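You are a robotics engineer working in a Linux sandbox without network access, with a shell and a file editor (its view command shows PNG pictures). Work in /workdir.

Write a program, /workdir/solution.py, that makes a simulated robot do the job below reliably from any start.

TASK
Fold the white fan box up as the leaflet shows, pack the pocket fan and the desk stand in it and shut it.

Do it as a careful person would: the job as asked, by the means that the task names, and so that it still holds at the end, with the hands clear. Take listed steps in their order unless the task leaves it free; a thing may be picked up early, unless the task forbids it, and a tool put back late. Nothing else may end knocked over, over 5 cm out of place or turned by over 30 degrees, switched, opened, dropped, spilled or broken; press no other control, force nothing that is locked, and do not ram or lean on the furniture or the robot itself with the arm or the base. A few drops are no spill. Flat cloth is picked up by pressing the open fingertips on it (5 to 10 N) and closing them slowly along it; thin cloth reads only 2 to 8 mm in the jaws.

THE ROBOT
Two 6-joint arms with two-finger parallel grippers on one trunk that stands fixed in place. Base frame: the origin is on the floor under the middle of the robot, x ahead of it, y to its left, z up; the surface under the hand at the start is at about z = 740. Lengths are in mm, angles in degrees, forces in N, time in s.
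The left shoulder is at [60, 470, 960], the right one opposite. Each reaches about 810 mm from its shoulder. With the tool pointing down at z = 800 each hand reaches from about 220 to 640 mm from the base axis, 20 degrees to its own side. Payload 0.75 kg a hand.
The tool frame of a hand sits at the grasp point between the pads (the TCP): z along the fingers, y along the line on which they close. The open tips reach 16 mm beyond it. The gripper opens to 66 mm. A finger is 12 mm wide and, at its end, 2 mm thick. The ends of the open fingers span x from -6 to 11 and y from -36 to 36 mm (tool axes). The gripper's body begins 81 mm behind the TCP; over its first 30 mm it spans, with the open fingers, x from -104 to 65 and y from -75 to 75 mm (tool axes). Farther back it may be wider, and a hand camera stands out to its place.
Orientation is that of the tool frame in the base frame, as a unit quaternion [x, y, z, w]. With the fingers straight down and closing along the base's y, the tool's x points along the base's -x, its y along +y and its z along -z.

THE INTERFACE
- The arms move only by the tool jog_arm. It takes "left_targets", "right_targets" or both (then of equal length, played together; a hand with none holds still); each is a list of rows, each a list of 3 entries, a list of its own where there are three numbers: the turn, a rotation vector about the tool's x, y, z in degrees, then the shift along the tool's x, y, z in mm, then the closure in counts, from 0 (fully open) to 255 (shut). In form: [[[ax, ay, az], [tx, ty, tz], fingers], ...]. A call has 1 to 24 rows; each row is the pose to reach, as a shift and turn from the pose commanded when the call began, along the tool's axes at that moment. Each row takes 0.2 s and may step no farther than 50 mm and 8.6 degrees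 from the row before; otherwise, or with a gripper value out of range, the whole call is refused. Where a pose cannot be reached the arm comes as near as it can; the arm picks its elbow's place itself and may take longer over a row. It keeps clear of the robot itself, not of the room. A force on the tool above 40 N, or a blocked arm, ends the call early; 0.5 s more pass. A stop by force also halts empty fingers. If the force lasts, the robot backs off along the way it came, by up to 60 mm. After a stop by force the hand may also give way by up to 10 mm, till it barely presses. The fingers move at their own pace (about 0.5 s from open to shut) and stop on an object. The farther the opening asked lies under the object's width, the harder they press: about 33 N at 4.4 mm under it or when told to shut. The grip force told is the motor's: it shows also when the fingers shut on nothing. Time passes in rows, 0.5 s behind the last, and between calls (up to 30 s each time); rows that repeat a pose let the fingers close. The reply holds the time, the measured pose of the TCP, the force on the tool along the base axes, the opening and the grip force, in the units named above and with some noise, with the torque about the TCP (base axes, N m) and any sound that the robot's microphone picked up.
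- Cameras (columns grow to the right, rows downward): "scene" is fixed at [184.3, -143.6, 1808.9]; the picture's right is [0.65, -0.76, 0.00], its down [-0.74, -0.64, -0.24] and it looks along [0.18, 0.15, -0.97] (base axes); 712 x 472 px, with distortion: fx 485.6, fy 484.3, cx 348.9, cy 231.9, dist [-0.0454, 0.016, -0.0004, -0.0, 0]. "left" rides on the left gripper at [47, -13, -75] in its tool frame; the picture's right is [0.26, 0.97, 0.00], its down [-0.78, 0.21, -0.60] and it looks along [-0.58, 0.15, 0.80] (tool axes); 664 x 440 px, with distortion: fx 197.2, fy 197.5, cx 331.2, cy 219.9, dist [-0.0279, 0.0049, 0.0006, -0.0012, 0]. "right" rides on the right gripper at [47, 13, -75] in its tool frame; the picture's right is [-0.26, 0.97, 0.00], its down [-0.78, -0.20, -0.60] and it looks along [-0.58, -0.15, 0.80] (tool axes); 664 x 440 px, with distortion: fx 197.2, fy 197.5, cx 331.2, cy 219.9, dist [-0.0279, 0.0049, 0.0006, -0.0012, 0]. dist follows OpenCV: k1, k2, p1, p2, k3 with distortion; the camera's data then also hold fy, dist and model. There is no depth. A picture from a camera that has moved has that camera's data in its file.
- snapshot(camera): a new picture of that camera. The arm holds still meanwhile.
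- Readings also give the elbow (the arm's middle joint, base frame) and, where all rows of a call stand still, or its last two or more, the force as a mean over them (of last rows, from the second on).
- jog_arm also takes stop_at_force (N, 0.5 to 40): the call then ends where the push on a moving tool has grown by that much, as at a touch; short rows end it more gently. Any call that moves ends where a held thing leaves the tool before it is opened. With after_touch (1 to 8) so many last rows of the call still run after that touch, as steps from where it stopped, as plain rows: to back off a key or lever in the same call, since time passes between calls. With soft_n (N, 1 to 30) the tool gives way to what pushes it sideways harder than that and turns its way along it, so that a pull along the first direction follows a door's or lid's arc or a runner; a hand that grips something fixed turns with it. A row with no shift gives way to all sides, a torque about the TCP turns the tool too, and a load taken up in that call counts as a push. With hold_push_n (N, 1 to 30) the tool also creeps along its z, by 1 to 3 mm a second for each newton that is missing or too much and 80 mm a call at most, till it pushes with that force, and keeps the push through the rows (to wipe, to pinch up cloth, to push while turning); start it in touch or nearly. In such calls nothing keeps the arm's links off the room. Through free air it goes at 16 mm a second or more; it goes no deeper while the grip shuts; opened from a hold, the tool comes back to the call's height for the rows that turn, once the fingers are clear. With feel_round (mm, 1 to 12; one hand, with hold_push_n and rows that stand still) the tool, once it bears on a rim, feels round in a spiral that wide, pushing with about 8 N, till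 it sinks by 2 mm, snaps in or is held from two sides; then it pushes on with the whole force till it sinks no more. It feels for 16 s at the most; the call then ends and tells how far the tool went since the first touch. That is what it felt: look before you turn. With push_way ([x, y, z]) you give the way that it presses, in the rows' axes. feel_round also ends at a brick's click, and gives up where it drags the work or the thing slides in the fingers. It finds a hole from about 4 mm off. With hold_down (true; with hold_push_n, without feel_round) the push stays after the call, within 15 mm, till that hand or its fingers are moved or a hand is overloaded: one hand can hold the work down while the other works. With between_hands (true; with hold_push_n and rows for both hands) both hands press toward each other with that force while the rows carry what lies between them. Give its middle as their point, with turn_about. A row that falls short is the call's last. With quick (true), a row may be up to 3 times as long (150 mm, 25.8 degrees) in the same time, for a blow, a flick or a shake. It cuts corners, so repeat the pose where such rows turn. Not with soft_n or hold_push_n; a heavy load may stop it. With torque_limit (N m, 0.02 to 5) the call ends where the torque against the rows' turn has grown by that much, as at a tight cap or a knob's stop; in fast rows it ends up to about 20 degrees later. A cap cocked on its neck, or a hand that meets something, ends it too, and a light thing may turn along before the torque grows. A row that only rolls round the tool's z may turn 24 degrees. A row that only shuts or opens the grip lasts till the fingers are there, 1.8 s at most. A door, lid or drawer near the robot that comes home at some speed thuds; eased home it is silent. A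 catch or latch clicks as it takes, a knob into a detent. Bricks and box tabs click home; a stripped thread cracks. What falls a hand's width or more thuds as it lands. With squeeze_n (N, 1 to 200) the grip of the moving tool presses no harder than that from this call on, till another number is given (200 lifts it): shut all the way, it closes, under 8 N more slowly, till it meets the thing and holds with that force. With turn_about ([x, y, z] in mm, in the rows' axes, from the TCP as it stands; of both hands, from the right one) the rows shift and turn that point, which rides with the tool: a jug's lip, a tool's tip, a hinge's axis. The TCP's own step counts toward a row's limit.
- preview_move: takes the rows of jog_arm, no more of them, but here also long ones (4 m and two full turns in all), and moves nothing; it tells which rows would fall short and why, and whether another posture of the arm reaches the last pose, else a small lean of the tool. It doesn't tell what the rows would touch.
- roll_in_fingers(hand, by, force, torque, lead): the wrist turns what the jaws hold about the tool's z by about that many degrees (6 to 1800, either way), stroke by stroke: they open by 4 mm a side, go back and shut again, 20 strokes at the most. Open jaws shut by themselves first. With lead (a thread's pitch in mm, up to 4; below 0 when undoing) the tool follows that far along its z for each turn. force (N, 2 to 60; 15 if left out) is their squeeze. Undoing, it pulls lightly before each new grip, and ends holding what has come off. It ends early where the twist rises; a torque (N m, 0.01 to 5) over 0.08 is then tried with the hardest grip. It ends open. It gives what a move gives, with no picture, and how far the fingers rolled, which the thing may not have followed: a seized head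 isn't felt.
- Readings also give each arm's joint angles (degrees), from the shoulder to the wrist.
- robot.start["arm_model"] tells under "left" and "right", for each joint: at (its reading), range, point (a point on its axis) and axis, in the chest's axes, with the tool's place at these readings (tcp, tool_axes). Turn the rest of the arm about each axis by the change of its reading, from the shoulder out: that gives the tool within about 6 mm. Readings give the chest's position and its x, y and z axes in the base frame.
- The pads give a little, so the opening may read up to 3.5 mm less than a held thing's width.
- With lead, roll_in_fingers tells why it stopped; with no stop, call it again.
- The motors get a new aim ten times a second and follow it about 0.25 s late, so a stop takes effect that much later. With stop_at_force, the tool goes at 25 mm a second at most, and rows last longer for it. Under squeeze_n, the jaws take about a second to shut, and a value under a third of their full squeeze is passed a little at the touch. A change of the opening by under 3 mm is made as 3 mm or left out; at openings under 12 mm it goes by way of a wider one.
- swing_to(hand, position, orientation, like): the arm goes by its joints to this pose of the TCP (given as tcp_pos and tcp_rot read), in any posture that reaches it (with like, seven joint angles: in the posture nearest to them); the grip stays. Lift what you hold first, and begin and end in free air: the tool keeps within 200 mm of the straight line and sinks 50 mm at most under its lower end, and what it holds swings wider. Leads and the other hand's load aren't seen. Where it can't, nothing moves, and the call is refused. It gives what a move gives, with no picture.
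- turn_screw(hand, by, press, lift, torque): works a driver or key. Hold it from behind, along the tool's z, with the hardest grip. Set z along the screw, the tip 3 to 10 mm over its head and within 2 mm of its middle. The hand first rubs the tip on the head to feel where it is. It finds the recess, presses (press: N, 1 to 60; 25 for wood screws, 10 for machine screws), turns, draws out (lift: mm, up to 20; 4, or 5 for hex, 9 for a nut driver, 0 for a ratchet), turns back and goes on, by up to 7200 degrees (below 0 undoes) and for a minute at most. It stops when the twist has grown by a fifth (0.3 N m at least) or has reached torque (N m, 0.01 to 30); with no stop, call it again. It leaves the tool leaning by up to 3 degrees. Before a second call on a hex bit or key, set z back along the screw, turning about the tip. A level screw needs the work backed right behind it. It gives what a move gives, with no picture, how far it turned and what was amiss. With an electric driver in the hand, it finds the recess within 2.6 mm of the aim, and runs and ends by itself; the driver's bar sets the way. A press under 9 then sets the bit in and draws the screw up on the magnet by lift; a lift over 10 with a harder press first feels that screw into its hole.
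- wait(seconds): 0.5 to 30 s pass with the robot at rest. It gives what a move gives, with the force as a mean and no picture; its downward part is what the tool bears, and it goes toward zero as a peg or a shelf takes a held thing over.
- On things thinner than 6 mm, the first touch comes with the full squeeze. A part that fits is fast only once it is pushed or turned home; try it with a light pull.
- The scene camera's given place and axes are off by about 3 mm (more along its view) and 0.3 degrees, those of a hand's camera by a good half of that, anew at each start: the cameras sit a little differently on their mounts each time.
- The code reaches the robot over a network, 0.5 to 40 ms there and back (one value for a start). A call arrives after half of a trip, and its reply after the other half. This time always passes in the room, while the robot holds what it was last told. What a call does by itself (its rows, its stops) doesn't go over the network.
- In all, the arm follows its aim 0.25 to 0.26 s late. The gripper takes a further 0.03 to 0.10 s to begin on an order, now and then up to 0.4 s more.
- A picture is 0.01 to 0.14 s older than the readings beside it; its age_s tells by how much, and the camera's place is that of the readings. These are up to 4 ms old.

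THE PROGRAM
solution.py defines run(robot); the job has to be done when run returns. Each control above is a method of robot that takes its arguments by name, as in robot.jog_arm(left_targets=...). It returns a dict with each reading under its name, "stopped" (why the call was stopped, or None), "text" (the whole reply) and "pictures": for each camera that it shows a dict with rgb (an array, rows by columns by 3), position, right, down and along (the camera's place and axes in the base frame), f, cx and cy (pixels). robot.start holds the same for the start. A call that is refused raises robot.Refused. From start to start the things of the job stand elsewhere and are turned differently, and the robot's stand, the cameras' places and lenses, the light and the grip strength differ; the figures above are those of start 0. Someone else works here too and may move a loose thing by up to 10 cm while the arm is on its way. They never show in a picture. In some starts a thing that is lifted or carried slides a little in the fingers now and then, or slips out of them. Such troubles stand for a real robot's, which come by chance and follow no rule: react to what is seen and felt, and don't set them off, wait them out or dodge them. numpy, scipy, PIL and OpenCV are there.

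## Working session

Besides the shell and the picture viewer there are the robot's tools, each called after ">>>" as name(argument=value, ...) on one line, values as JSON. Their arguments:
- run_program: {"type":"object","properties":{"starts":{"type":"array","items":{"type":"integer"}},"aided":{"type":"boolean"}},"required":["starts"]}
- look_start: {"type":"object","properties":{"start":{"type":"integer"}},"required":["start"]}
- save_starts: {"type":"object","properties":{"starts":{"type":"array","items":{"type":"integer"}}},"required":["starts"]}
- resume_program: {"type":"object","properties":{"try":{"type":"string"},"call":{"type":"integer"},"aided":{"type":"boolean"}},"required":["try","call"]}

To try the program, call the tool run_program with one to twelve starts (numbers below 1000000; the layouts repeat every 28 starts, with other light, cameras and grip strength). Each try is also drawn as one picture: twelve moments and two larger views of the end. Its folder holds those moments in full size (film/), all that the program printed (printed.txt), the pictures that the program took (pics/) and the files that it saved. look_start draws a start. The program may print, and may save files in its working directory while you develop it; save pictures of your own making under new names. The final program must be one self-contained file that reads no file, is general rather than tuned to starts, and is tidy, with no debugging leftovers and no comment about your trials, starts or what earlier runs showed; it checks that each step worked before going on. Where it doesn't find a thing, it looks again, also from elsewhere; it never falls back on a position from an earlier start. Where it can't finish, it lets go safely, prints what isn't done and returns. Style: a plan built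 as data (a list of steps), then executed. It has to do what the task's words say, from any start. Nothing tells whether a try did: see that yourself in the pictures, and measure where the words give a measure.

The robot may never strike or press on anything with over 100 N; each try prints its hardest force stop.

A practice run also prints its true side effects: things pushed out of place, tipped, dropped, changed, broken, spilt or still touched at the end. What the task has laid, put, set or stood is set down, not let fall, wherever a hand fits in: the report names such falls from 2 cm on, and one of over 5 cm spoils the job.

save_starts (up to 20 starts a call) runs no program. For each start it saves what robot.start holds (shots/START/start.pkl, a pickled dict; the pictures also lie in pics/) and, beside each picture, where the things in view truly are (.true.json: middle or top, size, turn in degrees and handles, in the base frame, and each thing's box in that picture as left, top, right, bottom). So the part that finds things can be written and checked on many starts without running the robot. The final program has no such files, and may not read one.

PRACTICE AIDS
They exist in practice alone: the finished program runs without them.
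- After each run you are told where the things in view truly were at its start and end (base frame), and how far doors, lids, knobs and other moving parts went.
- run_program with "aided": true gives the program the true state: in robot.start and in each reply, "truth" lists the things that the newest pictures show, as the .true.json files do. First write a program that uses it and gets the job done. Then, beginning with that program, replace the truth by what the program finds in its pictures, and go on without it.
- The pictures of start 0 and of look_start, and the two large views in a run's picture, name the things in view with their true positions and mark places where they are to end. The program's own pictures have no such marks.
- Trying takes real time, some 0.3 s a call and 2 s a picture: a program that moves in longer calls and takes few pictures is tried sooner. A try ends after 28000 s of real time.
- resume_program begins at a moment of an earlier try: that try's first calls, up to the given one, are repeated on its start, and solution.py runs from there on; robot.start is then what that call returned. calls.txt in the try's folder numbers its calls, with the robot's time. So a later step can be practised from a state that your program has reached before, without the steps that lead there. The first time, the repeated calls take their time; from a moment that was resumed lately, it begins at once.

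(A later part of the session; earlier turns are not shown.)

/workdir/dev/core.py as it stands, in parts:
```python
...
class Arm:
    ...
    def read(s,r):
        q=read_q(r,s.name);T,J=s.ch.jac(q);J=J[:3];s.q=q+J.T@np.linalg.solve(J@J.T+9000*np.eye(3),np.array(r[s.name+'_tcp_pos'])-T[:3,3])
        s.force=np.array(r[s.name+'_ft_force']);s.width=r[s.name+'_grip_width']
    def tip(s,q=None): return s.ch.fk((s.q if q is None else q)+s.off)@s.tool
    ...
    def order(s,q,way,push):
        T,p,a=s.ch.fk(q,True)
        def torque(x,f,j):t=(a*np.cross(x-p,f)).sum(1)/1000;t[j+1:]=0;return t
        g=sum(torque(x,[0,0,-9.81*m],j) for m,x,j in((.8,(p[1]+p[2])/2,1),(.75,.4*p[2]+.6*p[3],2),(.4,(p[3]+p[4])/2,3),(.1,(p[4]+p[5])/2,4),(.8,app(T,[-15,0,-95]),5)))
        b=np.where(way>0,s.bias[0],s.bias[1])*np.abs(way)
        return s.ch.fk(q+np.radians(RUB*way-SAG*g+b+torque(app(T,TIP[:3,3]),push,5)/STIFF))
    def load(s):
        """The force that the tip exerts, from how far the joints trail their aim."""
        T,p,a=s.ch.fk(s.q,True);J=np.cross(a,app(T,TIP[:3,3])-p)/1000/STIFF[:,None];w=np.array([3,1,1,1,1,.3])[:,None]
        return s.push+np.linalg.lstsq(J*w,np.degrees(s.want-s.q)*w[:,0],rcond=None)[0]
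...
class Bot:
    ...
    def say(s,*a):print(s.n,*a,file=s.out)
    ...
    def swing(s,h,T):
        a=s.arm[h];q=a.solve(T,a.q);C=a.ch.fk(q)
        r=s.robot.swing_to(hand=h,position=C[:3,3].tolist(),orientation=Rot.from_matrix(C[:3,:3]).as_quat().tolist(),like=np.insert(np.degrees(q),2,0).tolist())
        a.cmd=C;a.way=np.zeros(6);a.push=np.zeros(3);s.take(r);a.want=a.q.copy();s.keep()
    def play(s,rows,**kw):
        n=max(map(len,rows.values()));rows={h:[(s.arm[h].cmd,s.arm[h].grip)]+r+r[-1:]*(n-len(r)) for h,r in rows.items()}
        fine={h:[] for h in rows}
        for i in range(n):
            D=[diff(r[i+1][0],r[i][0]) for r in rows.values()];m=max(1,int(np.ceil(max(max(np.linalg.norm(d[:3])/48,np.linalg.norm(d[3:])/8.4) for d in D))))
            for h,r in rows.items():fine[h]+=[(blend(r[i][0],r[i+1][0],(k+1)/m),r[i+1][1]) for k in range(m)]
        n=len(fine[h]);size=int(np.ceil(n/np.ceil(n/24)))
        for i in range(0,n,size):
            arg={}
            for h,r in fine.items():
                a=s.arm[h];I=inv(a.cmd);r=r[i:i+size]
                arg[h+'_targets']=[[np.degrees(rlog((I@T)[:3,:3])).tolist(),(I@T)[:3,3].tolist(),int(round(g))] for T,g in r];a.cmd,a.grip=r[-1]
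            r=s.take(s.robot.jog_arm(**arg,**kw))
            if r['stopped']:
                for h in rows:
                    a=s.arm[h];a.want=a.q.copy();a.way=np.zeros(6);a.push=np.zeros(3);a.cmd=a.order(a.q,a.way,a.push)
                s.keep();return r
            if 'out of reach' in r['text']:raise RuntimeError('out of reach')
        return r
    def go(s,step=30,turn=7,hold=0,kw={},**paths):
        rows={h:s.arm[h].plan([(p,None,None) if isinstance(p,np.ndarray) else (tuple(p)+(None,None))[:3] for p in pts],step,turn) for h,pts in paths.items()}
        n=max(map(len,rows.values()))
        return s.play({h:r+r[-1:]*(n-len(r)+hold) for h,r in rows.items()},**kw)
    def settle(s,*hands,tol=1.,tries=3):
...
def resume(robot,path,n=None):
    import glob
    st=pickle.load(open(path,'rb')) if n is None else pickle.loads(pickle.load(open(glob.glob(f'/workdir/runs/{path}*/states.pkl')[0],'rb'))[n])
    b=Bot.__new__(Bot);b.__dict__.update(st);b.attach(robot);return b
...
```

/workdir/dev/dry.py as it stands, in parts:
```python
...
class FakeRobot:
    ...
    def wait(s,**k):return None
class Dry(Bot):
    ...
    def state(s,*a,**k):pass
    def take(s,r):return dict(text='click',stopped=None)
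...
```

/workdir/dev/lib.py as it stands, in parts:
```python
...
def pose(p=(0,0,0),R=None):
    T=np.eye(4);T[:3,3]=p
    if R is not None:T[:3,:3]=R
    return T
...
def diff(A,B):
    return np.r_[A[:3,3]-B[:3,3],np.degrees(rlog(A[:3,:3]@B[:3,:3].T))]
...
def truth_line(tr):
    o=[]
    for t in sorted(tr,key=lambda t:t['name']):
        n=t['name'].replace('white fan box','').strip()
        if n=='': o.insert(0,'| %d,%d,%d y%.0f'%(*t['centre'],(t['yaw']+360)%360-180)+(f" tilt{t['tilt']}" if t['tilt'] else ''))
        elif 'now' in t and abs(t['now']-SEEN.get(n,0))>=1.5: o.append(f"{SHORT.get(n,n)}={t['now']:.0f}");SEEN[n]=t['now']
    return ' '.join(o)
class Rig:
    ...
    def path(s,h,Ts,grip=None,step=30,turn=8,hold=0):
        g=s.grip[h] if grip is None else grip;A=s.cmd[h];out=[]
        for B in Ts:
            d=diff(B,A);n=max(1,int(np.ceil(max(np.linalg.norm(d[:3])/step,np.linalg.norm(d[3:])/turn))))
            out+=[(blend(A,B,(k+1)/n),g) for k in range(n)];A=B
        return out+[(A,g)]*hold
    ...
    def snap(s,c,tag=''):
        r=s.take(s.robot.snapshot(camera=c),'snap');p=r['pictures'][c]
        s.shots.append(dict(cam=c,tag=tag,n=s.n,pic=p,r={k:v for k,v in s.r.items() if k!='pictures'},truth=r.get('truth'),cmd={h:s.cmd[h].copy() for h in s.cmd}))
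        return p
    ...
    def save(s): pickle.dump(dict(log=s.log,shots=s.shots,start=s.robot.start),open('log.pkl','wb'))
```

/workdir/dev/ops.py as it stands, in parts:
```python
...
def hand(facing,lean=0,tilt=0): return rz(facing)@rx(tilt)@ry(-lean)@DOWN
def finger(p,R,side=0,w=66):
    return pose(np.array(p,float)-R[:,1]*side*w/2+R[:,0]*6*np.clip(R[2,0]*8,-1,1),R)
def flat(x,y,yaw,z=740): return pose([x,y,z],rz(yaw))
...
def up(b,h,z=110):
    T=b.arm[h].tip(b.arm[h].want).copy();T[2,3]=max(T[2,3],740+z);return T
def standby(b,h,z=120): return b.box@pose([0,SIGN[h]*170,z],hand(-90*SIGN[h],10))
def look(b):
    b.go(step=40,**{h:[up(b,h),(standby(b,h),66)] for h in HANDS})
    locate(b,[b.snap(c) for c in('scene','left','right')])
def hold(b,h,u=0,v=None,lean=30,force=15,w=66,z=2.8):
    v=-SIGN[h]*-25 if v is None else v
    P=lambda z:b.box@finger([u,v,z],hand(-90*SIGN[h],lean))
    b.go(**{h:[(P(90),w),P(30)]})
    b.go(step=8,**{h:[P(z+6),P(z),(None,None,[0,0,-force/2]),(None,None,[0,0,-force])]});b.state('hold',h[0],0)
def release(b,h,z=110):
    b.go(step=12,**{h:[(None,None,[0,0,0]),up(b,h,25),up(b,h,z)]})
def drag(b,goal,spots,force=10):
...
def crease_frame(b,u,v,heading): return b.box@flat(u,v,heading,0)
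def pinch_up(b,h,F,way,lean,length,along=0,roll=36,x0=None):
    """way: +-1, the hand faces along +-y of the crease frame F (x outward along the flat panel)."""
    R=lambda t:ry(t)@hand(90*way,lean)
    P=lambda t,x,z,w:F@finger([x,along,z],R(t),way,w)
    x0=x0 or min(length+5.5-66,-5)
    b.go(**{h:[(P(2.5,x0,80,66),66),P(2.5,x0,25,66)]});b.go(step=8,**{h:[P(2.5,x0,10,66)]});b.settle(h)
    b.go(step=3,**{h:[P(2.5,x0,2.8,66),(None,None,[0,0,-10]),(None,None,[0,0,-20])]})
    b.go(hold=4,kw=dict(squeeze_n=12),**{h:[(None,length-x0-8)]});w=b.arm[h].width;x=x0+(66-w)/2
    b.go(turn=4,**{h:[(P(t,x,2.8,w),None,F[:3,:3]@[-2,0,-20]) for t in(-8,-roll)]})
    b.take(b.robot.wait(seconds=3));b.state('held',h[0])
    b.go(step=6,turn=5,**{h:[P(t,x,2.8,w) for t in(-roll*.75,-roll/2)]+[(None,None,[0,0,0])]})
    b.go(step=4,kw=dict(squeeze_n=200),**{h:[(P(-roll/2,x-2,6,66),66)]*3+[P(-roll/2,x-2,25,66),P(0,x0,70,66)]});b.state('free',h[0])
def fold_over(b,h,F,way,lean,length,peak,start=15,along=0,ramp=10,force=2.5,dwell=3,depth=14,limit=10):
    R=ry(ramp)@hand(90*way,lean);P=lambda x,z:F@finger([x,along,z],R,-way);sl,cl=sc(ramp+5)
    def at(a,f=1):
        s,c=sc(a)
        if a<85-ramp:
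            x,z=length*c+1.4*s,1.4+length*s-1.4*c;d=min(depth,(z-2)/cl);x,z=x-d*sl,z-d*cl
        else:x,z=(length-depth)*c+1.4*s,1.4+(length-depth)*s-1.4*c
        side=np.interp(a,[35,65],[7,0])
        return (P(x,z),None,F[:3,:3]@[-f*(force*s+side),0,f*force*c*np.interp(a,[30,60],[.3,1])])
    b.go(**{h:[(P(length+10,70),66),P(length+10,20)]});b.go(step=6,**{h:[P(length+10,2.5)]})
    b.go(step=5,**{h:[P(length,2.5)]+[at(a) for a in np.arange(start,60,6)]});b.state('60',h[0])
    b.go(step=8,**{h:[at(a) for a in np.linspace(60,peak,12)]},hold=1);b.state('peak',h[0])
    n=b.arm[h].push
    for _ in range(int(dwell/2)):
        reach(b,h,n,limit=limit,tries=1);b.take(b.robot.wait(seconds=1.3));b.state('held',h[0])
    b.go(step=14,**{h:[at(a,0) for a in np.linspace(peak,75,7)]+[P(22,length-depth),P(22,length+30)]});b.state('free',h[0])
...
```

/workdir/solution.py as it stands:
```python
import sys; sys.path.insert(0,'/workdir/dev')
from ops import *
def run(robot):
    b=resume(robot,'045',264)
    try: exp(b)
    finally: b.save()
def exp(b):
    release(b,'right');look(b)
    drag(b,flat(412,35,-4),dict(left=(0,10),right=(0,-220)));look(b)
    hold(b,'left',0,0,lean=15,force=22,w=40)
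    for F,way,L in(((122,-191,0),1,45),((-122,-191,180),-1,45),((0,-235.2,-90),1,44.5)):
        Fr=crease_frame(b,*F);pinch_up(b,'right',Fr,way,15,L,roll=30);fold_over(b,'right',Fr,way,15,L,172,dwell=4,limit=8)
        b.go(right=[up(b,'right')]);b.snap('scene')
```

```bash
cd /workdir; python3 - <<'E'
import re
s=open('dev/core.py').read()
s=s.replace("""                for h in rows:
                    a=s.arm[h];a.want=a.q.copy();a.way=np.zeros(6);a.push=np.zeros(3);a.cmd=a.order(a.q,a.way,a.push)
""","""                s.sync()
""").replace("    def go(s,step","""    def sync(s):
        for a in s.arm.values():a.want=a.q.copy();a.way=np.zeros(6);a.push=np.zeros(3);a.cmd=a.order(a.q,a.way,a.push)
    def go(s,step""")
open('dev/core.py','w').write(s)
s=open('solution.py').read()
s=s.replace("    release(b,'right');look(b)","    a=b.arm['right'];a.want=a.q.copy();a.way=np.zeros(6);a.push=np.zeros(3);a.cmd=a.order(a.q,a.way,a.push)\n    release(b,'right');b.swing('right',standby(b,'right'));look(b)")
open('solution.py','w').write(s)
E
```

```text
(no output)
```

>>> resume_program(try="045_start21", call=264, aided=true)

```text
start 21: the program crashed; ended at 525 s after 39 calls; force stops 0; side effects: fan box is still touched; fan box lid is still touched; picture: runs/050_start21/film.png
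truly, at the start (base frame, mm): white fan box middle [393.0, 94.0, 741.0], turned -178.0 degrees; pocket fan middle [329.0, 394.0, 751.0], turned 43.0 degrees; white fan box inside top [393.0, 93.0, 743.0], turned -178.0 degrees; desk stand middle [471.0, -259.0, 748.0], turned -125.0 degrees; white fan box inner wall middle [388.0, 244.0, 741.0], turned to -0.0 degrees (shut 90.0, open 0.0); white fan box wall top middle [389.0, 215.0, 741.0], turned to -0.0 degrees (shut 90.0, open 0.0); white fan box front wall middle [390.0, 185.0, 741.0], turned to -0.0 degrees (shut 90.0, open 0.0); white fan box left front ear middle [543.0, 189.0, 741.0], turned to -0.0 degrees (shut 90.0, open 0.0); white fan box right back ear middle [243.0, -1.0, 741.0], turned to 0.0 degrees (shut 90.0, open 0.0); white fan box right lid wing middle [258.0, -90.0, 741.0], turned to 0.0 degrees (shut 90.0, open 0.0); white fan box back wall middle [396.0, 4.0, 741.0], turned to -0.0 degrees (shut 90.0, open 0.0); white fan box right side middle [240.0, 89.0, 741.0], turned to 0.0 degrees (shut 90.0, open 0.0); white fan box lid middle [399.0, -82.0, 741.0], turned to -0.0 degrees (shut 90.0, open 0.0); white fan box left side middle [546.0, 99.0, 741.0], turned to 0.0 degrees (shut 90.0, open 0.0); white fan box lid flap middle [402.0, -163.0, 741.0], turned to -0.0 degrees (shut 90.0, open 0.0); white fan box right front ear middle [237.0, 179.0, 741.0], turned to -0.0 degrees (shut 90.0, open 0.0)
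truly, at the end (base frame, mm): white fan box middle [416.0, 37.0, 741.0], turned 175.0 degrees; pocket fan middle [329.0, 394.0, 751.0], turned 43.0 degrees; white fan box inside top [416.0, 35.0, 743.0], turned 175.0 degrees; desk stand middle [511.0, -281.0, 748.0], turned -124.0 degrees; white fan box right lid wing middle [261.0, -130.0, 742.0], turned to 0.2 degrees (shut 90.0, open 0.0); white fan box inner wall middle [420.0, 94.0, 770.0], turned to 98.7 degrees (shut 90.0, open 0.0); white fan box front wall middle [421.0, 101.0, 768.0], turned to 89.5 degrees (shut 90.0, open 0.0); white fan box wall top middle [421.0, 98.0, 795.0], turned to 80.4 degrees (shut 90.0, open 0.0); white fan box back wall middle [409.0, -53.0, 741.0], turned to 0.0 degrees (shut 90.0, open 0.0); white fan box right back ear middle [313.0, -17.0, 769.0], turned to 86.9 degrees (shut 90.0, open 0.0); white fan box left back ear middle [508.0, -34.0, 768.0], turned to 84.7 degrees (shut 90.0, open 0.0); white fan box right side middle [289.0, 47.0, 768.0], turned to 88.7 degrees (shut 90.0, open 0.0); white fan box left side middle [542.0, 27.0, 768.0], turned to 89.9 degrees (shut 90.0, open 0.0); white fan box lid middle [402.0, -139.0, 741.0], turned to -0.0 degrees (shut 90.0, open 0.0); white fan box lid flap middle [396.0, -219.0, 742.0], turned to 0.2 degrees (shut 90.0, open 0.0); white fan box left lid wing middle [520.0, -151.0, 761.0], turned to 99.6 degrees (shut 90.0, open 0.0)
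truly, parts that move: white fan box inner wall turns from 90 (shut) to 0 (open) degrees: -0 at the start, -0 to 98.7 on the way, 98.7 at the end; white fan box wall top turns from 90 (shut) to 0 (open) degrees: -0 at the start, -0 to 80.4 on the way, 80.4 at the end; white fan box front wall turns from 90 (shut) to 0 (open) degrees: -0 at the start, -0 to 89.5 on the way, 89.5 at the end; white fan box left front ear turns from 90 (shut) to 0 (open) degrees: -0 at the start, -0 to -0 on the way, -0 at the end; white fan box right back ear turns from 90 (shut) to 0 (open) degrees: 0 at the start, 0 to 87 on the way, 86.9 at the end; white fan box right lid wing turns from 90 (shut) to 0 (open) degrees: 0 at the start, 0 to 0.2 on the way, 0.2 at the end; white fan box back wall turns from 90 (shut) to 0 (open) degrees: -0 at the start, -0.1 to 0.5 on the way, 0 at the end; white fan box right side turns from 90 (shut) to 0 (open) degrees: 0 at the start, 0 to 88.7 on the way, 88.7 at the end
Traceback (most recent call last):
  File "solution.py", line 5, in run
    try: exp(b)
         ~~~^^^
  File "solution.py", line 13, in exp
    Fr=crease_frame(b,*F);pinch_up(b,'right',Fr,way,15,L,roll=30);fold_over(b,'right',Fr,way,15,L,172,dwell=4,limit=8)
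                          ~~~~~~~~^^^^^^^^^^^^^^^^^^^^^^^^^^^^^^^
  File "/workdir/dev/ops.py", line 59, in pinch_up
    b.go(step=3,**{h:[P(2.5,x0,2.8,66),(None,None,[0,0,-10]),(None,None,[0,0,-20])]})
    ~~~~^^^^^^^^^^^^^^^^^^^^^^^^^^^^^^^^^^^^^^^^^^^^^^^^^^^^^^^^^^^^^^^^^^^^^^^^^^^^^
  File "/workdir/dev/core.py", line 85, in go
    return s.play({h:r+r[-1:]*(n-len(r)+hold) for h,r in rows.items()},**kw)
           ~~~~~~^^^^^^^^^^^^^^^^^^^^^^^^^^^^^^^^^^^^^^^^^^^^^^^^^^^^^^^^^^^
  File "/workdir/dev/core.py", line 78, in play
    if 'out of reach' in r['text']:raise RuntimeError('out of reach')
                                   ^^^^^^^^^^^^^^^^^^^^^^^^^^^^^^^^^^
RuntimeError: out of reach
```

```bash
cd /workdir; dev/o 3 -3
```

```text
runs/050_start21
270 locate 3 3 [ 2.4 -5.3 -1.2] res [2.5 4.5 2. ] box [398.1  10.7] -7.2 | 400,10,742 y-8 front=90 inner=99 Fbe=85 Fs=90 Nbe=87 Ns=89 rim=80
272 hold l:-1.4,4.1,3.4 e-1.4,0.0,-0.4 w20 F0.2,0.1,-9.9 r:-0.2,-215.6,3.6 e-0.2,-1.5,-0.2 w20 F-0.2,1.3,-10.9 
273 dragged l:11.3,36.7,3.1 e-0.3,4.2,-0.8 w20 F6.1,7.4,-10.7 r:29.4,-183.4,3.7 e5.8,1.9,-0.2 w20 F0.0,3.9,-3.7 | 416,38,741 y-4
279 locate 3 3 [1.7 2.9 0.2] res [2.3 4.9 2.2] box [414.1  38.1] -4.0 | 416,37,742 y-4
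281 hold l:0.8,-4.2,3.8 e0.8,1.6,-0.6 w39 F-0.6,-0.7,-22.2 
287 held r:131.7,-186.8,18.4 e-2.7,-1.6,-1.6 w54 F0.6,2.2,-21.6 | 416,37,741 y-4 Fw=42
289 free r:139.1,-183.7,71.7 e-0.4,1.5,0.1 w66 F-0.5,-1.0,0.3 | 416,37,741 y-4 Fw=21
292 60 r:111.9,-184.4,31.0 e0.0,0.9,-1.1 w66 F-4.9,-0.3,0.5 | 416,37,741 y-4 Fw=58
293 peak r:61.0,-187.4,14.2 e1.7,-2.1,-0.2 w65 F-1.8,1.3,-3.8 | 416,37,741 y-5 Fw=172
294 held r:61.0,-187.4,14.2 e1.7,-2.1,-0.2 w65 F-1.8,1.3,-3.8 | 416,37,741 y-5
295 held r:61.1,-187.3,14.2 e1.8,-2.0,-0.2 w65 F-1.9,1.1,-3.7 | 416,37,741 y-5
296 free r:111.5,-184.0,82.0 e-0.3,1.2,-0.2 w66 F-1.1,-1.2,0.5 | 416,37,741 y-5 Fw=100
303 >> right hand out of reach, approached as far as the arm can: row 5 (row 5: the arm would meet the robot's body; short by 10.0 mm and 1.0 degrees)
```

```bash
cd /workdir; grep -n snapshot runs/050_start21/calls.txt | tail -2; cat > solution.py <<'E'
import sys; sys.path.insert(0,'/workdir/dev')
from ops import *
def run(robot):
    b=resume(robot,'050',298)
    try: exp(b)
    finally: b.save()
def panel(b,F,way,L):
    Fr=crease_frame(b,*F);pinch_up(b,'right',Fr,way,15,L,roll=30);fold_over(b,'right',Fr,way,15,L,174,dwell=4,limit=8)
    b.go(right=[up(b,'right')]);b.snap('scene')
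def exp(b):
    release(b,'left')
    drag(b,flat(425,35,2),dict(left=(0,10),right=(0,-200)));look(b)
    hold(b,'left',0,0,lean=15,force=22,w=40)
    panel(b,(-122,-191,180),-1,45)
    panel(b,(0,-235.2,-90),1,44.5)
E
```

```text
279:279 475.1 s snapshot
298:298 518.5 s snapshot
```

>>> resume_program(try="050_start21", call=298, aided=true)

```text
start 21: the program ran to its end; ended at 623 s after 53 calls; force stops 0; side effects: fan box is still touched; picture: runs/051_start21/film.png
truly, at the start (base frame, mm): white fan box middle [393.0, 94.0, 741.0], turned -178.0 degrees; pocket fan middle [329.0, 394.0, 751.0], turned 43.0 degrees; white fan box inside top [393.0, 93.0, 743.0], turned -178.0 degrees; desk stand middle [471.0, -259.0, 748.0], turned -125.0 degrees; white fan box inner wall middle [388.0, 244.0, 741.0], turned to -0.0 degrees (shut 90.0, open 0.0); white fan box wall top middle [389.0, 215.0, 741.0], turned to -0.0 degrees (shut 90.0, open 0.0); white fan box front wall middle [390.0, 185.0, 741.0], turned to -0.0 degrees (shut 90.0, open 0.0); white fan box left front ear middle [543.0, 189.0, 741.0], turned to -0.0 degrees (shut 90.0, open 0.0); white fan box right back ear middle [243.0, -1.0, 741.0], turned to 0.0 degrees (shut 90.0, open 0.0); white fan box right lid wing middle [258.0, -90.0, 741.0], turned to 0.0 degrees (shut 90.0, open 0.0); white fan box back wall middle [396.0, 4.0, 741.0], turned to -0.0 degrees (shut 90.0, open 0.0); white fan box right side middle [240.0, 89.0, 741.0], turned to 0.0 degrees (shut 90.0, open 0.0); white fan box lid middle [399.0, -82.0, 741.0], turned to -0.0 degrees (shut 90.0, open 0.0); white fan box left side middle [546.0, 99.0, 741.0], turned to 0.0 degrees (shut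 90.0, open 0.0); white fan box lid flap middle [402.0, -163.0, 741.0], turned to -0.0 degrees (shut 90.0, open 0.0); white fan box right front ear middle [237.0, 179.0, 741.0], turned to -0.0 degrees (shut 90.0, open 0.0)
truly, at the end (base frame, mm): white fan box middle [437.0, 38.0, 741.0], turned 180.0 degrees; pocket fan middle [329.0, 394.0, 751.0], turned 43.0 degrees; white fan box inside top [437.0, 37.0, 743.0], turned 180.0 degrees; desk stand middle [511.0, -281.0, 748.0], turned -124.0 degrees; white fan box inner wall middle [437.0, 96.0, 770.0], turned to 98.7 degrees (shut 90.0, open 0.0); white fan box front wall middle [437.0, 103.0, 768.0], turned to 89.5 degrees (shut 90.0, open 0.0); white fan box wall top middle [437.0, 99.0, 795.0], turned to 80.4 degrees (shut 90.0, open 0.0); white fan box back wall middle [437.0, -52.0, 741.0], turned to 0.0 degrees (shut 90.0, open 0.0); white fan box lid flap middle [437.0, -193.0, 764.0], turned to 99.2 degrees (shut 90.0, open 0.0); white fan box right back ear middle [339.0, -24.0, 769.0], turned to 86.9 degrees (shut 90.0, open 0.0); white fan box left back ear middle [534.0, -25.0, 768.0], turned to 84.7 degrees (shut 90.0, open 0.0); white fan box right side middle [310.0, 38.0, 768.0], turned to 88.7 degrees (shut 90.0, open 0.0); white fan box left side middle [563.0, 38.0, 768.0], turned to 89.9 degrees (shut 90.0, open 0.0); white fan box lid middle [437.0, -138.0, 742.0], turned to 0.0 degrees (shut 90.0, open 0.0); white fan box left lid wing middle [555.0, -141.0, 761.0], turned to 99.5 degrees (shut 90.0, open 0.0); white fan box right lid wing middle [295.0, -141.0, 742.0], turned to 0.0 degrees (shut 90.0, open 0.0)
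truly, parts that move: white fan box inner wall turns from 90 (shut) to 0 (open) degrees: -0 at the start, -0 to 98.7 on the way, 98.7 at the end; white fan box wall top turns from 90 (shut) to 0 (open) degrees: -0 at the start, -0 to 80.4 on the way, 80.4 at the end; white fan box front wall turns from 90 (shut) to 0 (open) degrees: -0 at the start, -0 to 89.5 on the way, 89.5 at the end; white fan box left front ear turns from 90 (shut) to 0 (open) degrees: -0 at the start, -0 to -0 on the way, -0 at the end; white fan box right back ear turns from 90 (shut) to 0 (open) degrees: 0 at the start, 0 to 87 on the way, 86.9 at the end; white fan box right lid wing turns from 90 (shut) to 0 (open) degrees: 0 at the start, 0 to 0.2 on the way, 0 at the end; white fan box back wall turns from 90 (shut) to 0 (open) degrees: -0 at the start, -0.1 to 0.5 on the way, 0 at the end; white fan box right side turns from 90 (shut) to 0 (open) degrees: 0 at the start, 0 to 88.7 on the way, 88.7 at the end
```

```bash
cd /workdir; dev/o 3 -3
```

```text
runs/051_start21
301 hold l:-0.8,4.9,3.0 e-0.8,0.8,-0.8 w20 F-0.4,0.1,-9.5 r:0.1,-195.2,3.6 e0.1,-1.1,-0.3 w20 F0.1,0.6,-10.0 
302 dragged l:20.3,6.6,3.3 e8.6,5.0,-0.6 w20 F4.7,-1.6,-6.9 r:35.1,-193.3,3.5 e2.6,2.2,-0.4 w20 F8.9,-2.8,-6.6 | 435,37,741 y-1 front=90 inner=99 Fbe=85 Fw=100 Fs=90 Nbe=87 Ns=89 rim=80
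308 locate 3 3 [ 6.7  2.7 -2. ] res [2.  3.1 4.8] box [431.8  37.8] -0.5 | 435,37,742 y-1
310 hold l:-0.6,-5.2,3.7 e-0.6,0.6,-0.6 w38 F0.2,-0.5,-22.3 
318 held r:-132.3,-184.8,17.5 e2.4,0.4,-1.6 w53 F1.8,-1.0,-14.9 | 435,37,741 y-1
320 free r:-139.4,-184.5,71.3 e0.1,0.7,-0.3 w66 F-0.8,-0.4,-0.0 | 435,37,741 y-1
323 60 r:-107.0,-182.5,36.3 e4.8,2.7,4.2 w66 F0.9,-1.4,-0.3 | 435,37,741 y-1
324 peak r:-59.3,-185.3,10.6 e-0.3,-0.1,-2.7 w66 F-2.1,-2.8,3.3 | 435,37,741 y-1
326 held r:-57.6,-184.3,11.6 e1.5,0.9,-1.7 w66 F-3.7,-3.7,5.1 | 435,37,741 y-1
328 held r:-57.0,-183.5,12.0 e2.1,1.7,-1.3 w66 F-4.1,-4.1,6.2 | 435,37,741 y-1
329 free r:-111.7,-184.6,83.6 e0.0,0.6,1.3 w66 F1.3,1.0,-2.4 | 435,37,741 y-1
338 held r:6.0,-243.6,16.5 e0.2,3.9,-2.5 w52 F-3.0,-0.4,-12.9 | 435,37,741 y-1 flap=10
340 free r:6.2,-251.9,72.9 e0.4,0.3,1.3 w66 F1.2,0.8,-2.0 | 435,37,741 y-1
343 60 r:10.4,-240.6,27.4 e4.6,-15.8,-4.3 w66 F-1.3,16.8,0.1 | 436,37,741 y-1 lid=2 flap=26
344 peak r:13.6,-177.3,16.5 e7.8,-4.5,3.3 w66 F-3.8,3.8,-4.3 | 437,38,741 y0 lid=-0 flap=164
346 held r:13.5,-176.8,14.7 e7.7,-4.0,1.4 w66 F-6.5,1.4,-2.1 | 437,38,741 y0 flap=169
348 held r:13.4,-176.4,14.1 e7.6,-3.6,0.9 w66 F-7.6,0.7,-1.5 | 437,38,741 y0
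349 free r:6.3,-224.5,83.1 e0.5,0.4,1.4 w66 F1.1,0.4,-1.9 | 437,38,741 y0 flap=99
```

```bash
cd /workdir; cat > dev/lg.py <<'E'
import sys; sys.path.insert(0,'/workdir/dev')
from ops import *
import glob
d=glob.glob(f'/workdir/runs/{sys.argv[1]}*')[0];h=sys.argv[2];a,z=int(sys.argv[3]),int(sys.argv[4])
L=pickle.load(open(d+'/log.pkl','rb'))['log'];S=pickle.load(open(d+'/states.pkl','rb'))
for l in L:
    if a<=l['n']<=z and h+'_grip_width' in l['r']:
        B=pickle.loads(S[l['n']])['box'];I=inv(B);r=l[h];T=I@r['tip'];w=l['r'][h+'_grip_width']
        print(l['n'],'f-',T[:3,3]-T[:3,1]*w/2,'f+',T[:3,3]+T[:3,1]*w/2,'e',diff(T,I@r['goal']),'w',w,l['r'][h+'_gripper_force'],'ft',I[:3,:3]@l['r'][h+'_ft_force'],truth_line(l['r'].get('truth',[])))
E
ulimit -v 2500000; export OMP_NUM_THREADS=1; python3 dev/lg.py 050 right 283 287;python3 dev/lg.py 051 right 312 318; python3 dev/lg.py 051 right 333 338
```

```text
283 f- [ 172.2 -184.8    8.1] f+ [ 106.2 -184.6   10.8] e [-0.4  0.5 -0.7  0.1 -0.1 -0.2] w 66.0 0.1 ft [1.8 0.2 2.3] | 416,37,741 y-4 front=90 inner=99 Fbe=85 Fs=90 Nbe=87 Ns=89 rim=80
284 f- [ 170.7 -185.6    1.2] f+ [ 105.3 -185.6    4.1] e [-1.5 -0.4 -0.2 -0.2  0.   0. ] w 65.5 0.1 ft [-7.8 -3.8 29.9] | 416,37,741 y-4
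285 f- [ 170.8 -185.6    1.3] f+ [ 107.3 -185.7    4. ] e [-0.5 -0.4 -0.3 -0.  -0.1  0.1] w 63.6 9.6 ft [-2.5 -2.3 29.6] | 416,37,741 y-4
286 f- [ 155.3 -186.6   32. ] f+ [ 108.3 -186.7    5.2] e [-2.7 -1.5 -1.5  0.   0.3  0.2] w 54.1 5.3 ft [8.9 8.1 9.8] | 416,37,741 y-4 Fw=43
287 f- [ 155.2 -186.7   31.9] f+ [ 108.3 -186.9    5. ] e [-2.7 -1.6 -1.6  0.1  0.2  0.2] w 54.1 5.7 ft [ 9.4  6.8 11.5] | 416,37,741 y-4
312 f- [-107.1 -188.1    9.3] f+ [-172.7 -188.1    6.7] e [-0.4 -2.9 -2.1 -0.5  0.2 -0. ] w 65.6 0.0 ft [1.5 1.  3.3] | 435,37,741 y-1 front=90 inner=99 Fbe=85 Fw=100 Fs=90 Nbe=87 Ns=89 rim=80
313 f- [-104.9 -184.1   13.8] f+ [-170.5 -184.    10.7] e [ 1.8  1.1  2.2  0.4 -0.2 -0.1] w 65.6 0.1 ft [ 0.1 -0.5 -4.1] | 435,37,741 y-1
314 f- [-106.6 -184.9   11.4] f+ [-172.1 -185.2    8.5] e [ 0.2  0.2 -0.2  0.2 -0.   0.2] w 65.6 0.1 ft [2.2 1.5 3.3] | 435,37,741 y-1
315 f- [-107.2 -185.3    4.4] f+ [-172.7 -185.4    1.5] e [-0.4 -0.1  0.   0.  -0.   0.1] w 65.6 0.1 ft [ 1.6 -3.6 35.3] | 435,37,741 y-1
316 f- [-110.3 -185.3    4.2] f+ [-170.3 -185.5    1.5] e [-0.8 -0.2 -0.1 -0.  -0.   0.2] w 60.0 9.8 ft [-3.4 -5.5 29.8] | 435,37,741 y-1
317 f- [-109.4 -184.4    4.6] f+ [-155.5 -185.2   30.2] e [ 2.3  0.4 -1.8 -0.  -1.   1. ] w 52.7 0.1 ft [-4.8 -2.8 22.5] | 435,37,741 y-1
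318 f- [-109.3 -184.4    4.6] f+ [-155.3 -185.2   30.4] e [ 2.4  0.4 -1.6 -0.  -0.7  0.9] w 52.7 0.1 ft [-3.7 -1.8 21.6] | 435,37,741 y-1
333 f- [   4.6 -285.2    7.7] f+ [   4.2 -219.7   10.5] e [-1.4 -0.2 -1.  -0.   0.   0.4] w 65.5 0.1 ft [-0.7 -0.5  4.3] | 435,37,741 y-1 front=90 inner=99 Fbe=85 Fw=100 Fs=90 Nbe=87 Ns=89 rim=80
334 f- [   6.  -284.6    9.4] f+ [   6.1 -219.1   12.2] e [ 0.2  0.4  0.7  0.   0.  -0.1] w 65.5 0.3 ft [-1.9 -0.6 -1.8] | 435,37,741 y-1
335 f- [   6.3 -284.7    1.4] f+ [   6.5 -219.3    4.2] e [ 0.6  0.3 -0.1 -0.  -0.  -0.2] w 65.5 0.5 ft [-3.9 -2.3 22.6] | 435,37,741 y-1
336 f- [   6.  -281.2    1.4] f+ [   6.6 -221.8    4. ] e [ 0.5  0.8 -0.2  0.   0.  -0.5] w 59.5 9.6 ft [-5.4 -3.3 24.7] | 435,37,741 y-1
337 f- [   5.5 -266.4   28.9] f+ [   6.7 -221.     4.1] e [ 0.3  3.7 -2.5  1.4 -0.4 -1.2] w 51.7 0.0 ft [ 0.5 -3.3 18.7] | 435,37,741 y-1 flap=10
338 f- [   5.4 -266.2   28.9] f+ [   6.6 -220.9    4.1] e [ 0.2  3.9 -2.5  1.3 -0.4 -1.2] w 51.7 0.1 ft [ 0.2 -2.2 19.3] | 435,37,741 y-1
```

```bash
cd /workdir; python3 - <<'E'
s=open('dev/ops.py').read()
a=s.index('def pinch_up');z=s.index('def fold_over')
s=s[:a]+'''def pinch_up(b,h,F,way,lean,length,along=0,roll=30,squeeze=14):
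    """way: +-1, the hand faces along +-y of the crease frame F (x outward along the flat panel)."""
    R=lambda t:ry(t)@hand(90*way,lean);a=b.arm[h];push=lambda x,z:F[:3,:3]@[x,0,z]
    O=lambda t,x,z:F@finger([x,along,z],R(t),-way)
    b.go(**{h:[(O(5,length+10,70),66),O(5,length+10,25)]});b.go(step=8,**{h:[O(5,length+10,8)]})
    b.go(step=4,**{h:[O(5,length+10,0),(None,None,push(0,-5))]});b.state('down',h[0])
    b.go(step=4,hold=2,**{h:[(O(5,length+9,0),None,push(-5,-5)),(O(5,length,0),None,push(-10,-5))]});b.state('edge',h[0])
    d=inv(F)@a.tip()@pose([0,-way*33,0])-inv(F)@a.tip(a.want)@pose([0,-way*33,0]);F=F@pose([d[0,3],0,d[2,3]]);b.say('edge off',d[:3,3])
    b.go(**{h:[(O(3.5,length,0),None,push(-6,-10)),(O(2,length,0),None,push(-3,-20))]})
    b.go(hold=4,kw=dict(squeeze_n=squeeze),**{h:[(None,length+1)]});w=a.width;x=length-(66+w)/2;b.state('sq',h[0])
    P=lambda t,x,z,w:F@finger([x,along,z],R(t),way,w)
    b.go(turn=4,**{h:[(P(t,x,2.8,w),None,push(-2,-20)) for t in(-8,-roll)]})
    b.take(b.robot.wait(seconds=2));b.state('held',h[0]);ok=b.r[h+'_gripper_force']>3;w=a.width
    b.go(step=6,turn=5,**{h:[P(t,x,2.8,w) for t in(-roll*.75,-roll/2)]+[(None,None,[0,0,0])]})
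    b.go(step=4,kw=dict(squeeze_n=200),**{h:[(P(-roll/2,x-2,6,66),66)]*3+[P(-roll/2,x-2,25,66),P(0,x,70,66)]});b.state('free',h[0])
    return ok,F
'''+s[z:]
open('dev/ops.py','w').write(s)
E
cat > solution.py <<'E'
import sys; sys.path.insert(0,'/workdir/dev')
from ops import *
def run(robot):
    b=resume(robot,'051',351)
    try: exp(b)
    finally: b.save()
def panel(b,F,way,L):
    Fr=crease_frame(b,*F);ok,Fr=pinch_up(b,'right',Fr,way,15,L,roll=30);fold_over(b,'right',Fr,way,15,L,174,dwell=4,limit=8)
    b.go(right=[up(b,'right')]);b.snap('scene')
def exp(b):
    panel(b,(-122,-191,180),-1,45)
E
```

```text
(no output)
```

>>> resume_program(try="051_start21", call=351, aided=true)

```text
start 21: the program ran to its end; ended at 663 s after 21 calls; force stops 0; side effects: fan box is still touched; picture: runs/052_start21/film.png
truly, at the start (base frame, mm): white fan box middle [393.0, 94.0, 741.0], turned -178.0 degrees; pocket fan middle [329.0, 394.0, 751.0], turned 43.0 degrees; white fan box inside top [393.0, 93.0, 743.0], turned -178.0 degrees; desk stand middle [471.0, -259.0, 748.0], turned -125.0 degrees; white fan box inner wall middle [388.0, 244.0, 741.0], turned to -0.0 degrees (shut 90.0, open 0.0); white fan box wall top middle [389.0, 215.0, 741.0], turned to -0.0 degrees (shut 90.0, open 0.0); white fan box front wall middle [390.0, 185.0, 741.0], turned to -0.0 degrees (shut 90.0, open 0.0); white fan box left front ear middle [543.0, 189.0, 741.0], turned to -0.0 degrees (shut 90.0, open 0.0); white fan box right back ear middle [243.0, -1.0, 741.0], turned to 0.0 degrees (shut 90.0, open 0.0); white fan box right lid wing middle [258.0, -90.0, 741.0], turned to 0.0 degrees (shut 90.0, open 0.0); white fan box back wall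 middle [396.0, 4.0, 741.0], turned to -0.0 degrees (shut 90.0, open 0.0); white fan box right side middle [240.0, 89.0, 741.0], turned to 0.0 degrees (shut 90.0, open 0.0); white fan box lid middle [399.0, -82.0, 741.0], turned to -0.0 degrees (shut 90.0, open 0.0); white fan box left side middle [546.0, 99.0, 741.0], turned to 0.0 degrees (shut 90.0, open 0.0); white fan box lid flap middle [402.0, -163.0, 741.0], turned to -0.0 degrees (shut 90.0, open 0.0); white fan box right front ear middle [237.0, 179.0, 741.0], turned to -0.0 degrees (shut 90.0, open 0.0)
truly, at the end (base frame, mm): white fan box middle [437.0, 38.0, 741.0], turned 180.0 degrees; pocket fan middle [329.0, 394.0, 751.0], turned 43.0 degrees; white fan box inside top [437.0, 36.0, 743.0], turned 180.0 degrees; desk stand middle [511.0, -281.0, 748.0], turned -124.0 degrees; white fan box inner wall middle [437.0, 95.0, 770.0], turned to 98.7 degrees (shut 90.0, open 0.0); white fan box front wall middle [437.0, 102.0, 768.0], turned to 89.5 degrees (shut 90.0, open 0.0); white fan box wall top middle [437.0, 99.0, 795.0], turned to 80.4 degrees (shut 90.0, open 0.0); white fan box back wall middle [436.0, -53.0, 741.0], turned to 0.0 degrees (shut 90.0, open 0.0); white fan box right back ear middle [339.0, -24.0, 769.0], turned to 86.9 degrees (shut 90.0, open 0.0); white fan box left back ear middle [534.0, -26.0, 768.0], turned to 84.7 degrees (shut 90.0, open 0.0); white fan box right side middle [310.0, 39.0, 768.0], turned to 88.7 degrees (shut 90.0, open 0.0); white fan box right lid wing middle [294.0, -141.0, 743.0], turned to 4.3 degrees (shut 90.0, open 0.0); white fan box left side middle [563.0, 37.0, 768.0], turned to 89.9 degrees (shut 90.0, open 0.0); white fan box lid flap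 middle [436.0, -194.0, 763.0], turned to 99.2 degrees (shut 90.0, open 0.0); white fan box lid middle [436.0, -138.0, 742.0], turned to -0.0 degrees (shut 90.0, open 0.0); white fan box left lid wing middle [555.0, -142.0, 761.0], turned to 99.5 degrees (shut 90.0, open 0.0)
truly, parts that move: white fan box inner wall turns from 90 (shut) to 0 (open) degrees: -0 at the start, -0 to 98.7 on the way, 98.7 at the end; white fan box wall top turns from 90 (shut) to 0 (open) degrees: -0 at the start, -0 to 80.4 on the way, 80.4 at the end; white fan box front wall turns from 90 (shut) to 0 (open) degrees: -0 at the start, -0 to 89.5 on the way, 89.5 at the end; white fan box left front ear turns from 90 (shut) to 0 (open) degrees: -0 at the start, -0 to 89.6 on the way, 89.6 at the end; white fan box right back ear turns from 90 (shut) to 0 (open) degrees: 0 at the start, 0 to 86.9 on the way, 86.9 at the end; white fan box right lid wing turns from 90 (shut) to 0 (open) degrees: 0 at the start, 0 to 4.3 on the way, 4.3 at the end; white fan box back wall turns from 90 (shut) to 0 (open) degrees: -0 at the start, -0 to -0 on the way, 0 at the end; white fan box right side turns from 90 (shut) to 0 (open) degrees: 0 at the start, 0 to 88.7 on the way, 88.7 at the end
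```

```bash
cd /workdir; dev/o 3 -3; python3 dev/lg.py 052 right 353 360
```

```text
runs/052_start21
354 down r:-145.4,-185.3,4.3 e-1.2,-0.1,-0.1 w66 F0.9,0.1,-5.7 | 437,38,741 y0 front=90 inner=99 Fbe=85 Ffe=90 Fs=90 flap=99 Nbe=87 Ns=89 rim=80
355 edge r:-145.4,-183.9,3.9 e-11.1,1.3,-0.6 w66 F22.4,2.4,-13.2 | 437,38,741 y0
355 edge off [11.1 -0.5 -0. ]
357 sq r:-135.1,-188.2,3.1 e10.1,-3.0,0.4 w49 F-6.9,2.4,-16.8 | 437,38,741 y0
359 held r:-140.7,-175.7,17.4 e0.4,9.5,1.0 w45 F7.0,-8.7,-6.9 | 437,38,741 y0 flap=120 Nw=4
361 free r:-153.5,-183.7,72.7 e0.1,1.5,1.1 w66 F0.7,-0.9,-0.4 | 437,38,741 y0 flap=99
364 60 r:-118.5,-182.6,36.6 e4.5,2.6,4.5 w66 F2.0,-0.3,-2.0 | 437,38,741 y0
365 peak r:-72.1,-186.3,11.3 e-1.9,-1.1,-2.0 w66 F0.4,-0.6,-0.5 | 437,38,741 y0
367 held r:-71.1,-185.4,11.3 e-0.9,-0.2,-2.0 w66 F-1.3,-2.1,2.3 | 437,38,741 y0
369 held r:-69.7,-184.0,12.3 e0.5,1.2,-1.0 w66 F-2.5,-3.3,3.8 | 437,38,741 y0
370 free r:-123.2,-184.0,82.1 e-0.3,1.2,-0.1 w66 F0.1,-1.6,1.3 | 437,38,741 y0
353 f- [-112.1 -184.3   14. ] f+ [-177.8 -184.3    8.3] e [-0.7  0.9 -1.3  0.1  0.   0. ] w 66.0 0.0 ft [1.7 1.2 2.9] | 437,38,741 y0 front=90 inner=99 Fbe=85 Ffe=90 Fs=90 flap=99 Nbe=87 Ns=89 rim=80
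354 f- [-112.5 -185.3    7.1] f+ [-178.3 -185.4    1.5] e [-1.2 -0.1 -0.1 -0.   0.1  0.1] w 66.0 0.0 ft [ 0.5 -1.8 16.3] | 437,38,741 y0
355 f- [-112.4 -183.     6.2] f+ [-178.3 -184.7    1.5] e [-11.1   1.3  -0.6  -0.8   1.    1.4] w 66.1 0.2 ft [-17.6 -12.2  20.5] | 437,38,741 y0
356 f- [-106.5 -188.1    4.2] f+ [-171.7 -186.6    1.4] e [ 6.1 -2.2  0.1  0.1 -0.5 -1.3] w 65.3 0.0 ft [ 0.3 -2.6 20.7] | 437,38,741 y0
357 f- [-110.6 -188.3    4.3] f+ [-159.7 -188.2    1.9] e [10.1 -3.   0.4  0.3 -0.9 -0.1] w 49.1 9.2 ft [ 5.  -0.5 18.4] | 437,38,741 y0
358 f- [-120.5 -174.5    7.1] f+ [-160.7 -177.6   27.8] e [ 0.5  9.1  1.1  1.6 -2.7  3.7] w 45.4 0.1 ft [-2.8  6.  20.8] | 437,38,741 y0 flap=120 Nw=4
359 f- [-120.7 -174.2    7. ] f+ [-160.7 -177.3   27.8] e [ 0.4  9.5  1.   1.6 -2.5  3.7] w 45.2 0.1 ft [-2.4  5.6 21. ] | 437,38,741 y0
360 f- [-119.  -184.4    5. ] f+ [-163.8 -184.4   16.9] e [ 0.6  0.8  0.8 -0.1 -0.2  0. ] w 46.4 0.6 ft [ 5.6  5.6 -4.1] | 437,38,741 y0 flap=99
```

```bash
cd /workdir; grep -n snapshot runs/051_start21/calls.txt | tail -2; python3 - <<'E'
s=open('dev/ops.py').read()
a=s.index('def pinch_up');z=s.index('def fold_over')
s=s[:a]+'''def pinch_up(b,h,F,way,lean,length,along=0,roll=30,squeeze=14,gap=6):
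    """way: +-1, the hand faces along +-y of the crease frame F (x outward along the flat panel)."""
    R=lambda t:ry(t)@hand(90*way,lean);a=b.arm[h];push=lambda x,z:F[:3,:3]@[x,0,z]
    P=lambda t,x,z,w=66:F@finger([x,along,z],R(t),way,w);x=length+gap-66
    b.go(**{h:[(P(2.5,x,70),66),P(2.5,x,25)]});b.go(step=8,**{h:[P(2.5,x,10)]});b.settle(h)
    b.go(step=3,**{h:[P(2.5,x,2.8),(None,None,push(0,-6))]});b.state('down',h[0])
    b.go(hold=3,kw=dict(squeeze_n=30),**{h:[(None,length+1,push(-3,-6))]});w=a.width;b.state('edge',h[0])
    x=(inv(F)@a.tip())[0,3]-w/2
    b.go(**{h:[(P(2.5,x,2.8,w),None,push(0,-12)),(None,None,push(0,-20))]})
    b.go(hold=3,kw=dict(squeeze_n=squeeze),**{h:[(None,length-8)]});b.state('sq',h[0])
    b.go(turn=4,**{h:[(P(t,x,2.8,w),None,push(-2,-20)) for t in(-8,-roll)]})
    b.take(b.robot.wait(seconds=2));b.state('held',h[0]);ok=b.r[h+'_gripper_force']>3
    b.go(step=6,turn=5,**{h:[P(t,x,2.8,w) for t in(-roll*.75,-roll/2)]+[(None,None,[0,0,0])]})
    b.go(step=4,kw=dict(squeeze_n=200),**{h:[(P(-roll/2,x-8,6),66)]*3+[P(-roll/2,x-8,25),P(0,x-8,70)]});b.state('free',h[0])
    return ok,F
'''+s[z:]
s+='''def true_box(b):
    t=[t for t in b.r['truth'] if t['name']=='white fan box'][0];b.box=flat(*t['centre'][:2],t['yaw']+180)
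'''
open('dev/ops.py','w').write(s)
E
cat > solution.py <<'E'
import sys; sys.path.insert(0,'/workdir/dev')
from ops import *
def run(robot):
    b=resume(robot,'051',331)
    try: exp(b)
    finally: b.save()
def panel(b,F,way,L):
    Fr=crease_frame(b,*F);ok,Fr=pinch_up(b,'right',Fr,way,15,L,roll=34);fold_over(b,'right',Fr,way,15,L,174,dwell=4,limit=8)
    b.go(right=[up(b,'right')]);b.snap('scene')
def exp(b):
    panel(b,(-122,-191,180),-1,45)
    panel(b,(0,-235.2,-90),1,44.5)
    release(b,'left');look(b)
E
```

```text
331:331 579.0 s snapshot
351:351 622.5 s snapshot
```

>>> resume_program(try="051_start21", call=331, aided=true)

```text
start 21: the program ran to its end; ended at 670 s after 48 calls; force stops 0; side effects: none; picture: runs/053_start21/film.png
truly, at the start (base frame, mm): white fan box middle [393.0, 94.0, 741.0], turned -178.0 degrees; pocket fan middle [329.0, 394.0, 751.0], turned 43.0 degrees; white fan box inside top [393.0, 93.0, 743.0], turned -178.0 degrees; desk stand middle [471.0, -259.0, 748.0], turned -125.0 degrees; white fan box inner wall middle [388.0, 244.0, 741.0], turned to -0.0 degrees (shut 90.0, open 0.0); white fan box wall top middle [389.0, 215.0, 741.0], turned to -0.0 degrees (shut 90.0, open 0.0); white fan box front wall middle [390.0, 185.0, 741.0], turned to -0.0 degrees (shut 90.0, open 0.0); white fan box left front ear middle [543.0, 189.0, 741.0], turned to -0.0 degrees (shut 90.0, open 0.0); white fan box right back ear middle [243.0, -1.0, 741.0], turned to 0.0 degrees (shut 90.0, open 0.0); white fan box right lid wing middle [258.0, -90.0, 741.0], turned to 0.0 degrees (shut 90.0, open 0.0); white fan box back wall middle [396.0, 4.0, 741.0], turned to -0.0 degrees (shut 90.0, open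 0.0); white fan box right side middle [240.0, 89.0, 741.0], turned to 0.0 degrees (shut 90.0, open 0.0); white fan box lid middle [399.0, -82.0, 741.0], turned to -0.0 degrees (shut 90.0, open 0.0); white fan box left side middle [546.0, 99.0, 741.0], turned to 0.0 degrees (shut 90.0, open 0.0); white fan box lid flap middle [402.0, -163.0, 741.0], turned to -0.0 degrees (shut 90.0, open 0.0); white fan box right front ear middle [237.0, 179.0, 741.0], turned to -0.0 degrees (shut 90.0, open 0.0)
truly, at the end (base frame, mm): white fan box middle [436.0, 38.0, 741.0], turned 180.0 degrees; pocket fan middle [329.0, 394.0, 751.0], turned 43.0 degrees; white fan box inside top [436.0, 36.0, 743.0], turned 180.0 degrees; desk stand middle [511.0, -281.0, 748.0], turned -124.0 degrees; white fan box lid flap middle [434.0, -194.0, 763.0], turned to 99.2 degrees (shut 90.0, open 0.0); white fan box lid middle [435.0, -138.0, 742.0], turned to -0.0 degrees (shut 90.0, open 0.0); white fan box wall top middle [437.0, 99.0, 795.0], turned to 80.4 degrees (shut 90.0, open 0.0); white fan box front wall middle [437.0, 102.0, 768.0], turned to 89.5 degrees (shut 90.0, open 0.0); white fan box inner wall middle [437.0, 95.0, 770.0], turned to 98.7 degrees (shut 90.0, open 0.0); white fan box back wall middle [435.0, -53.0, 742.0], turned to 0.0 degrees (shut 90.0, open 0.0); white fan box right lid wing middle [316.0, -140.0, 761.0], turned to 99.3 degrees (shut 90.0, open 0.0); white fan box left lid wing middle [554.0, -142.0, 761.0], turned to 99.5 degrees (shut 90.0, open 0.0); white fan box right back ear middle [338.0, -24.0, 769.0], turned to 86.9 degrees (shut 90.0, open 0.0); white fan box left back ear middle [533.0, -26.0, 768.0], turned to 84.7 degrees (shut 90.0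, open 0.0); white fan box right side middle [309.0, 39.0, 768.0], turned to 88.7 degrees (shut 90.0, open 0.0); white fan box left side middle [563.0, 37.0, 768.0], turned to 89.9 degrees (shut 90.0, open 0.0)
truly, parts that move: white fan box inner wall turns from 90 (shut) to 0 (open) degrees: -0 at the start, -0 to 98.7 on the way, 98.7 at the end; white fan box wall top turns from 90 (shut) to 0 (open) degrees: -0 at the start, -0 to 80.4 on the way, 80.4 at the end; white fan box front wall turns from 90 (shut) to 0 (open) degrees: -0 at the start, -0 to 89.5 on the way, 89.5 at the end; white fan box left front ear turns from 90 (shut) to 0 (open) degrees: -0 at the start, -0 to 89.6 on the way, 89.6 at the end; white fan box right back ear turns from 90 (shut) to 0 (open) degrees: 0 at the start, 0 to 86.9 on the way, 86.9 at the end; white fan box right lid wing turns from 90 (shut) to 0 (open) degrees: 0 at the start, 0 to 172 on the way, 99.3 at the end; white fan box back wall turns from 90 (shut) to 0 (open) degrees: -0 at the start, -0 to 0.4 on the way, 0 at the end; white fan box right side turns from 90 (shut) to 0 (open) degrees: 0 at the start, 0 to 88.7 on the way, 88.7 at the end
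```

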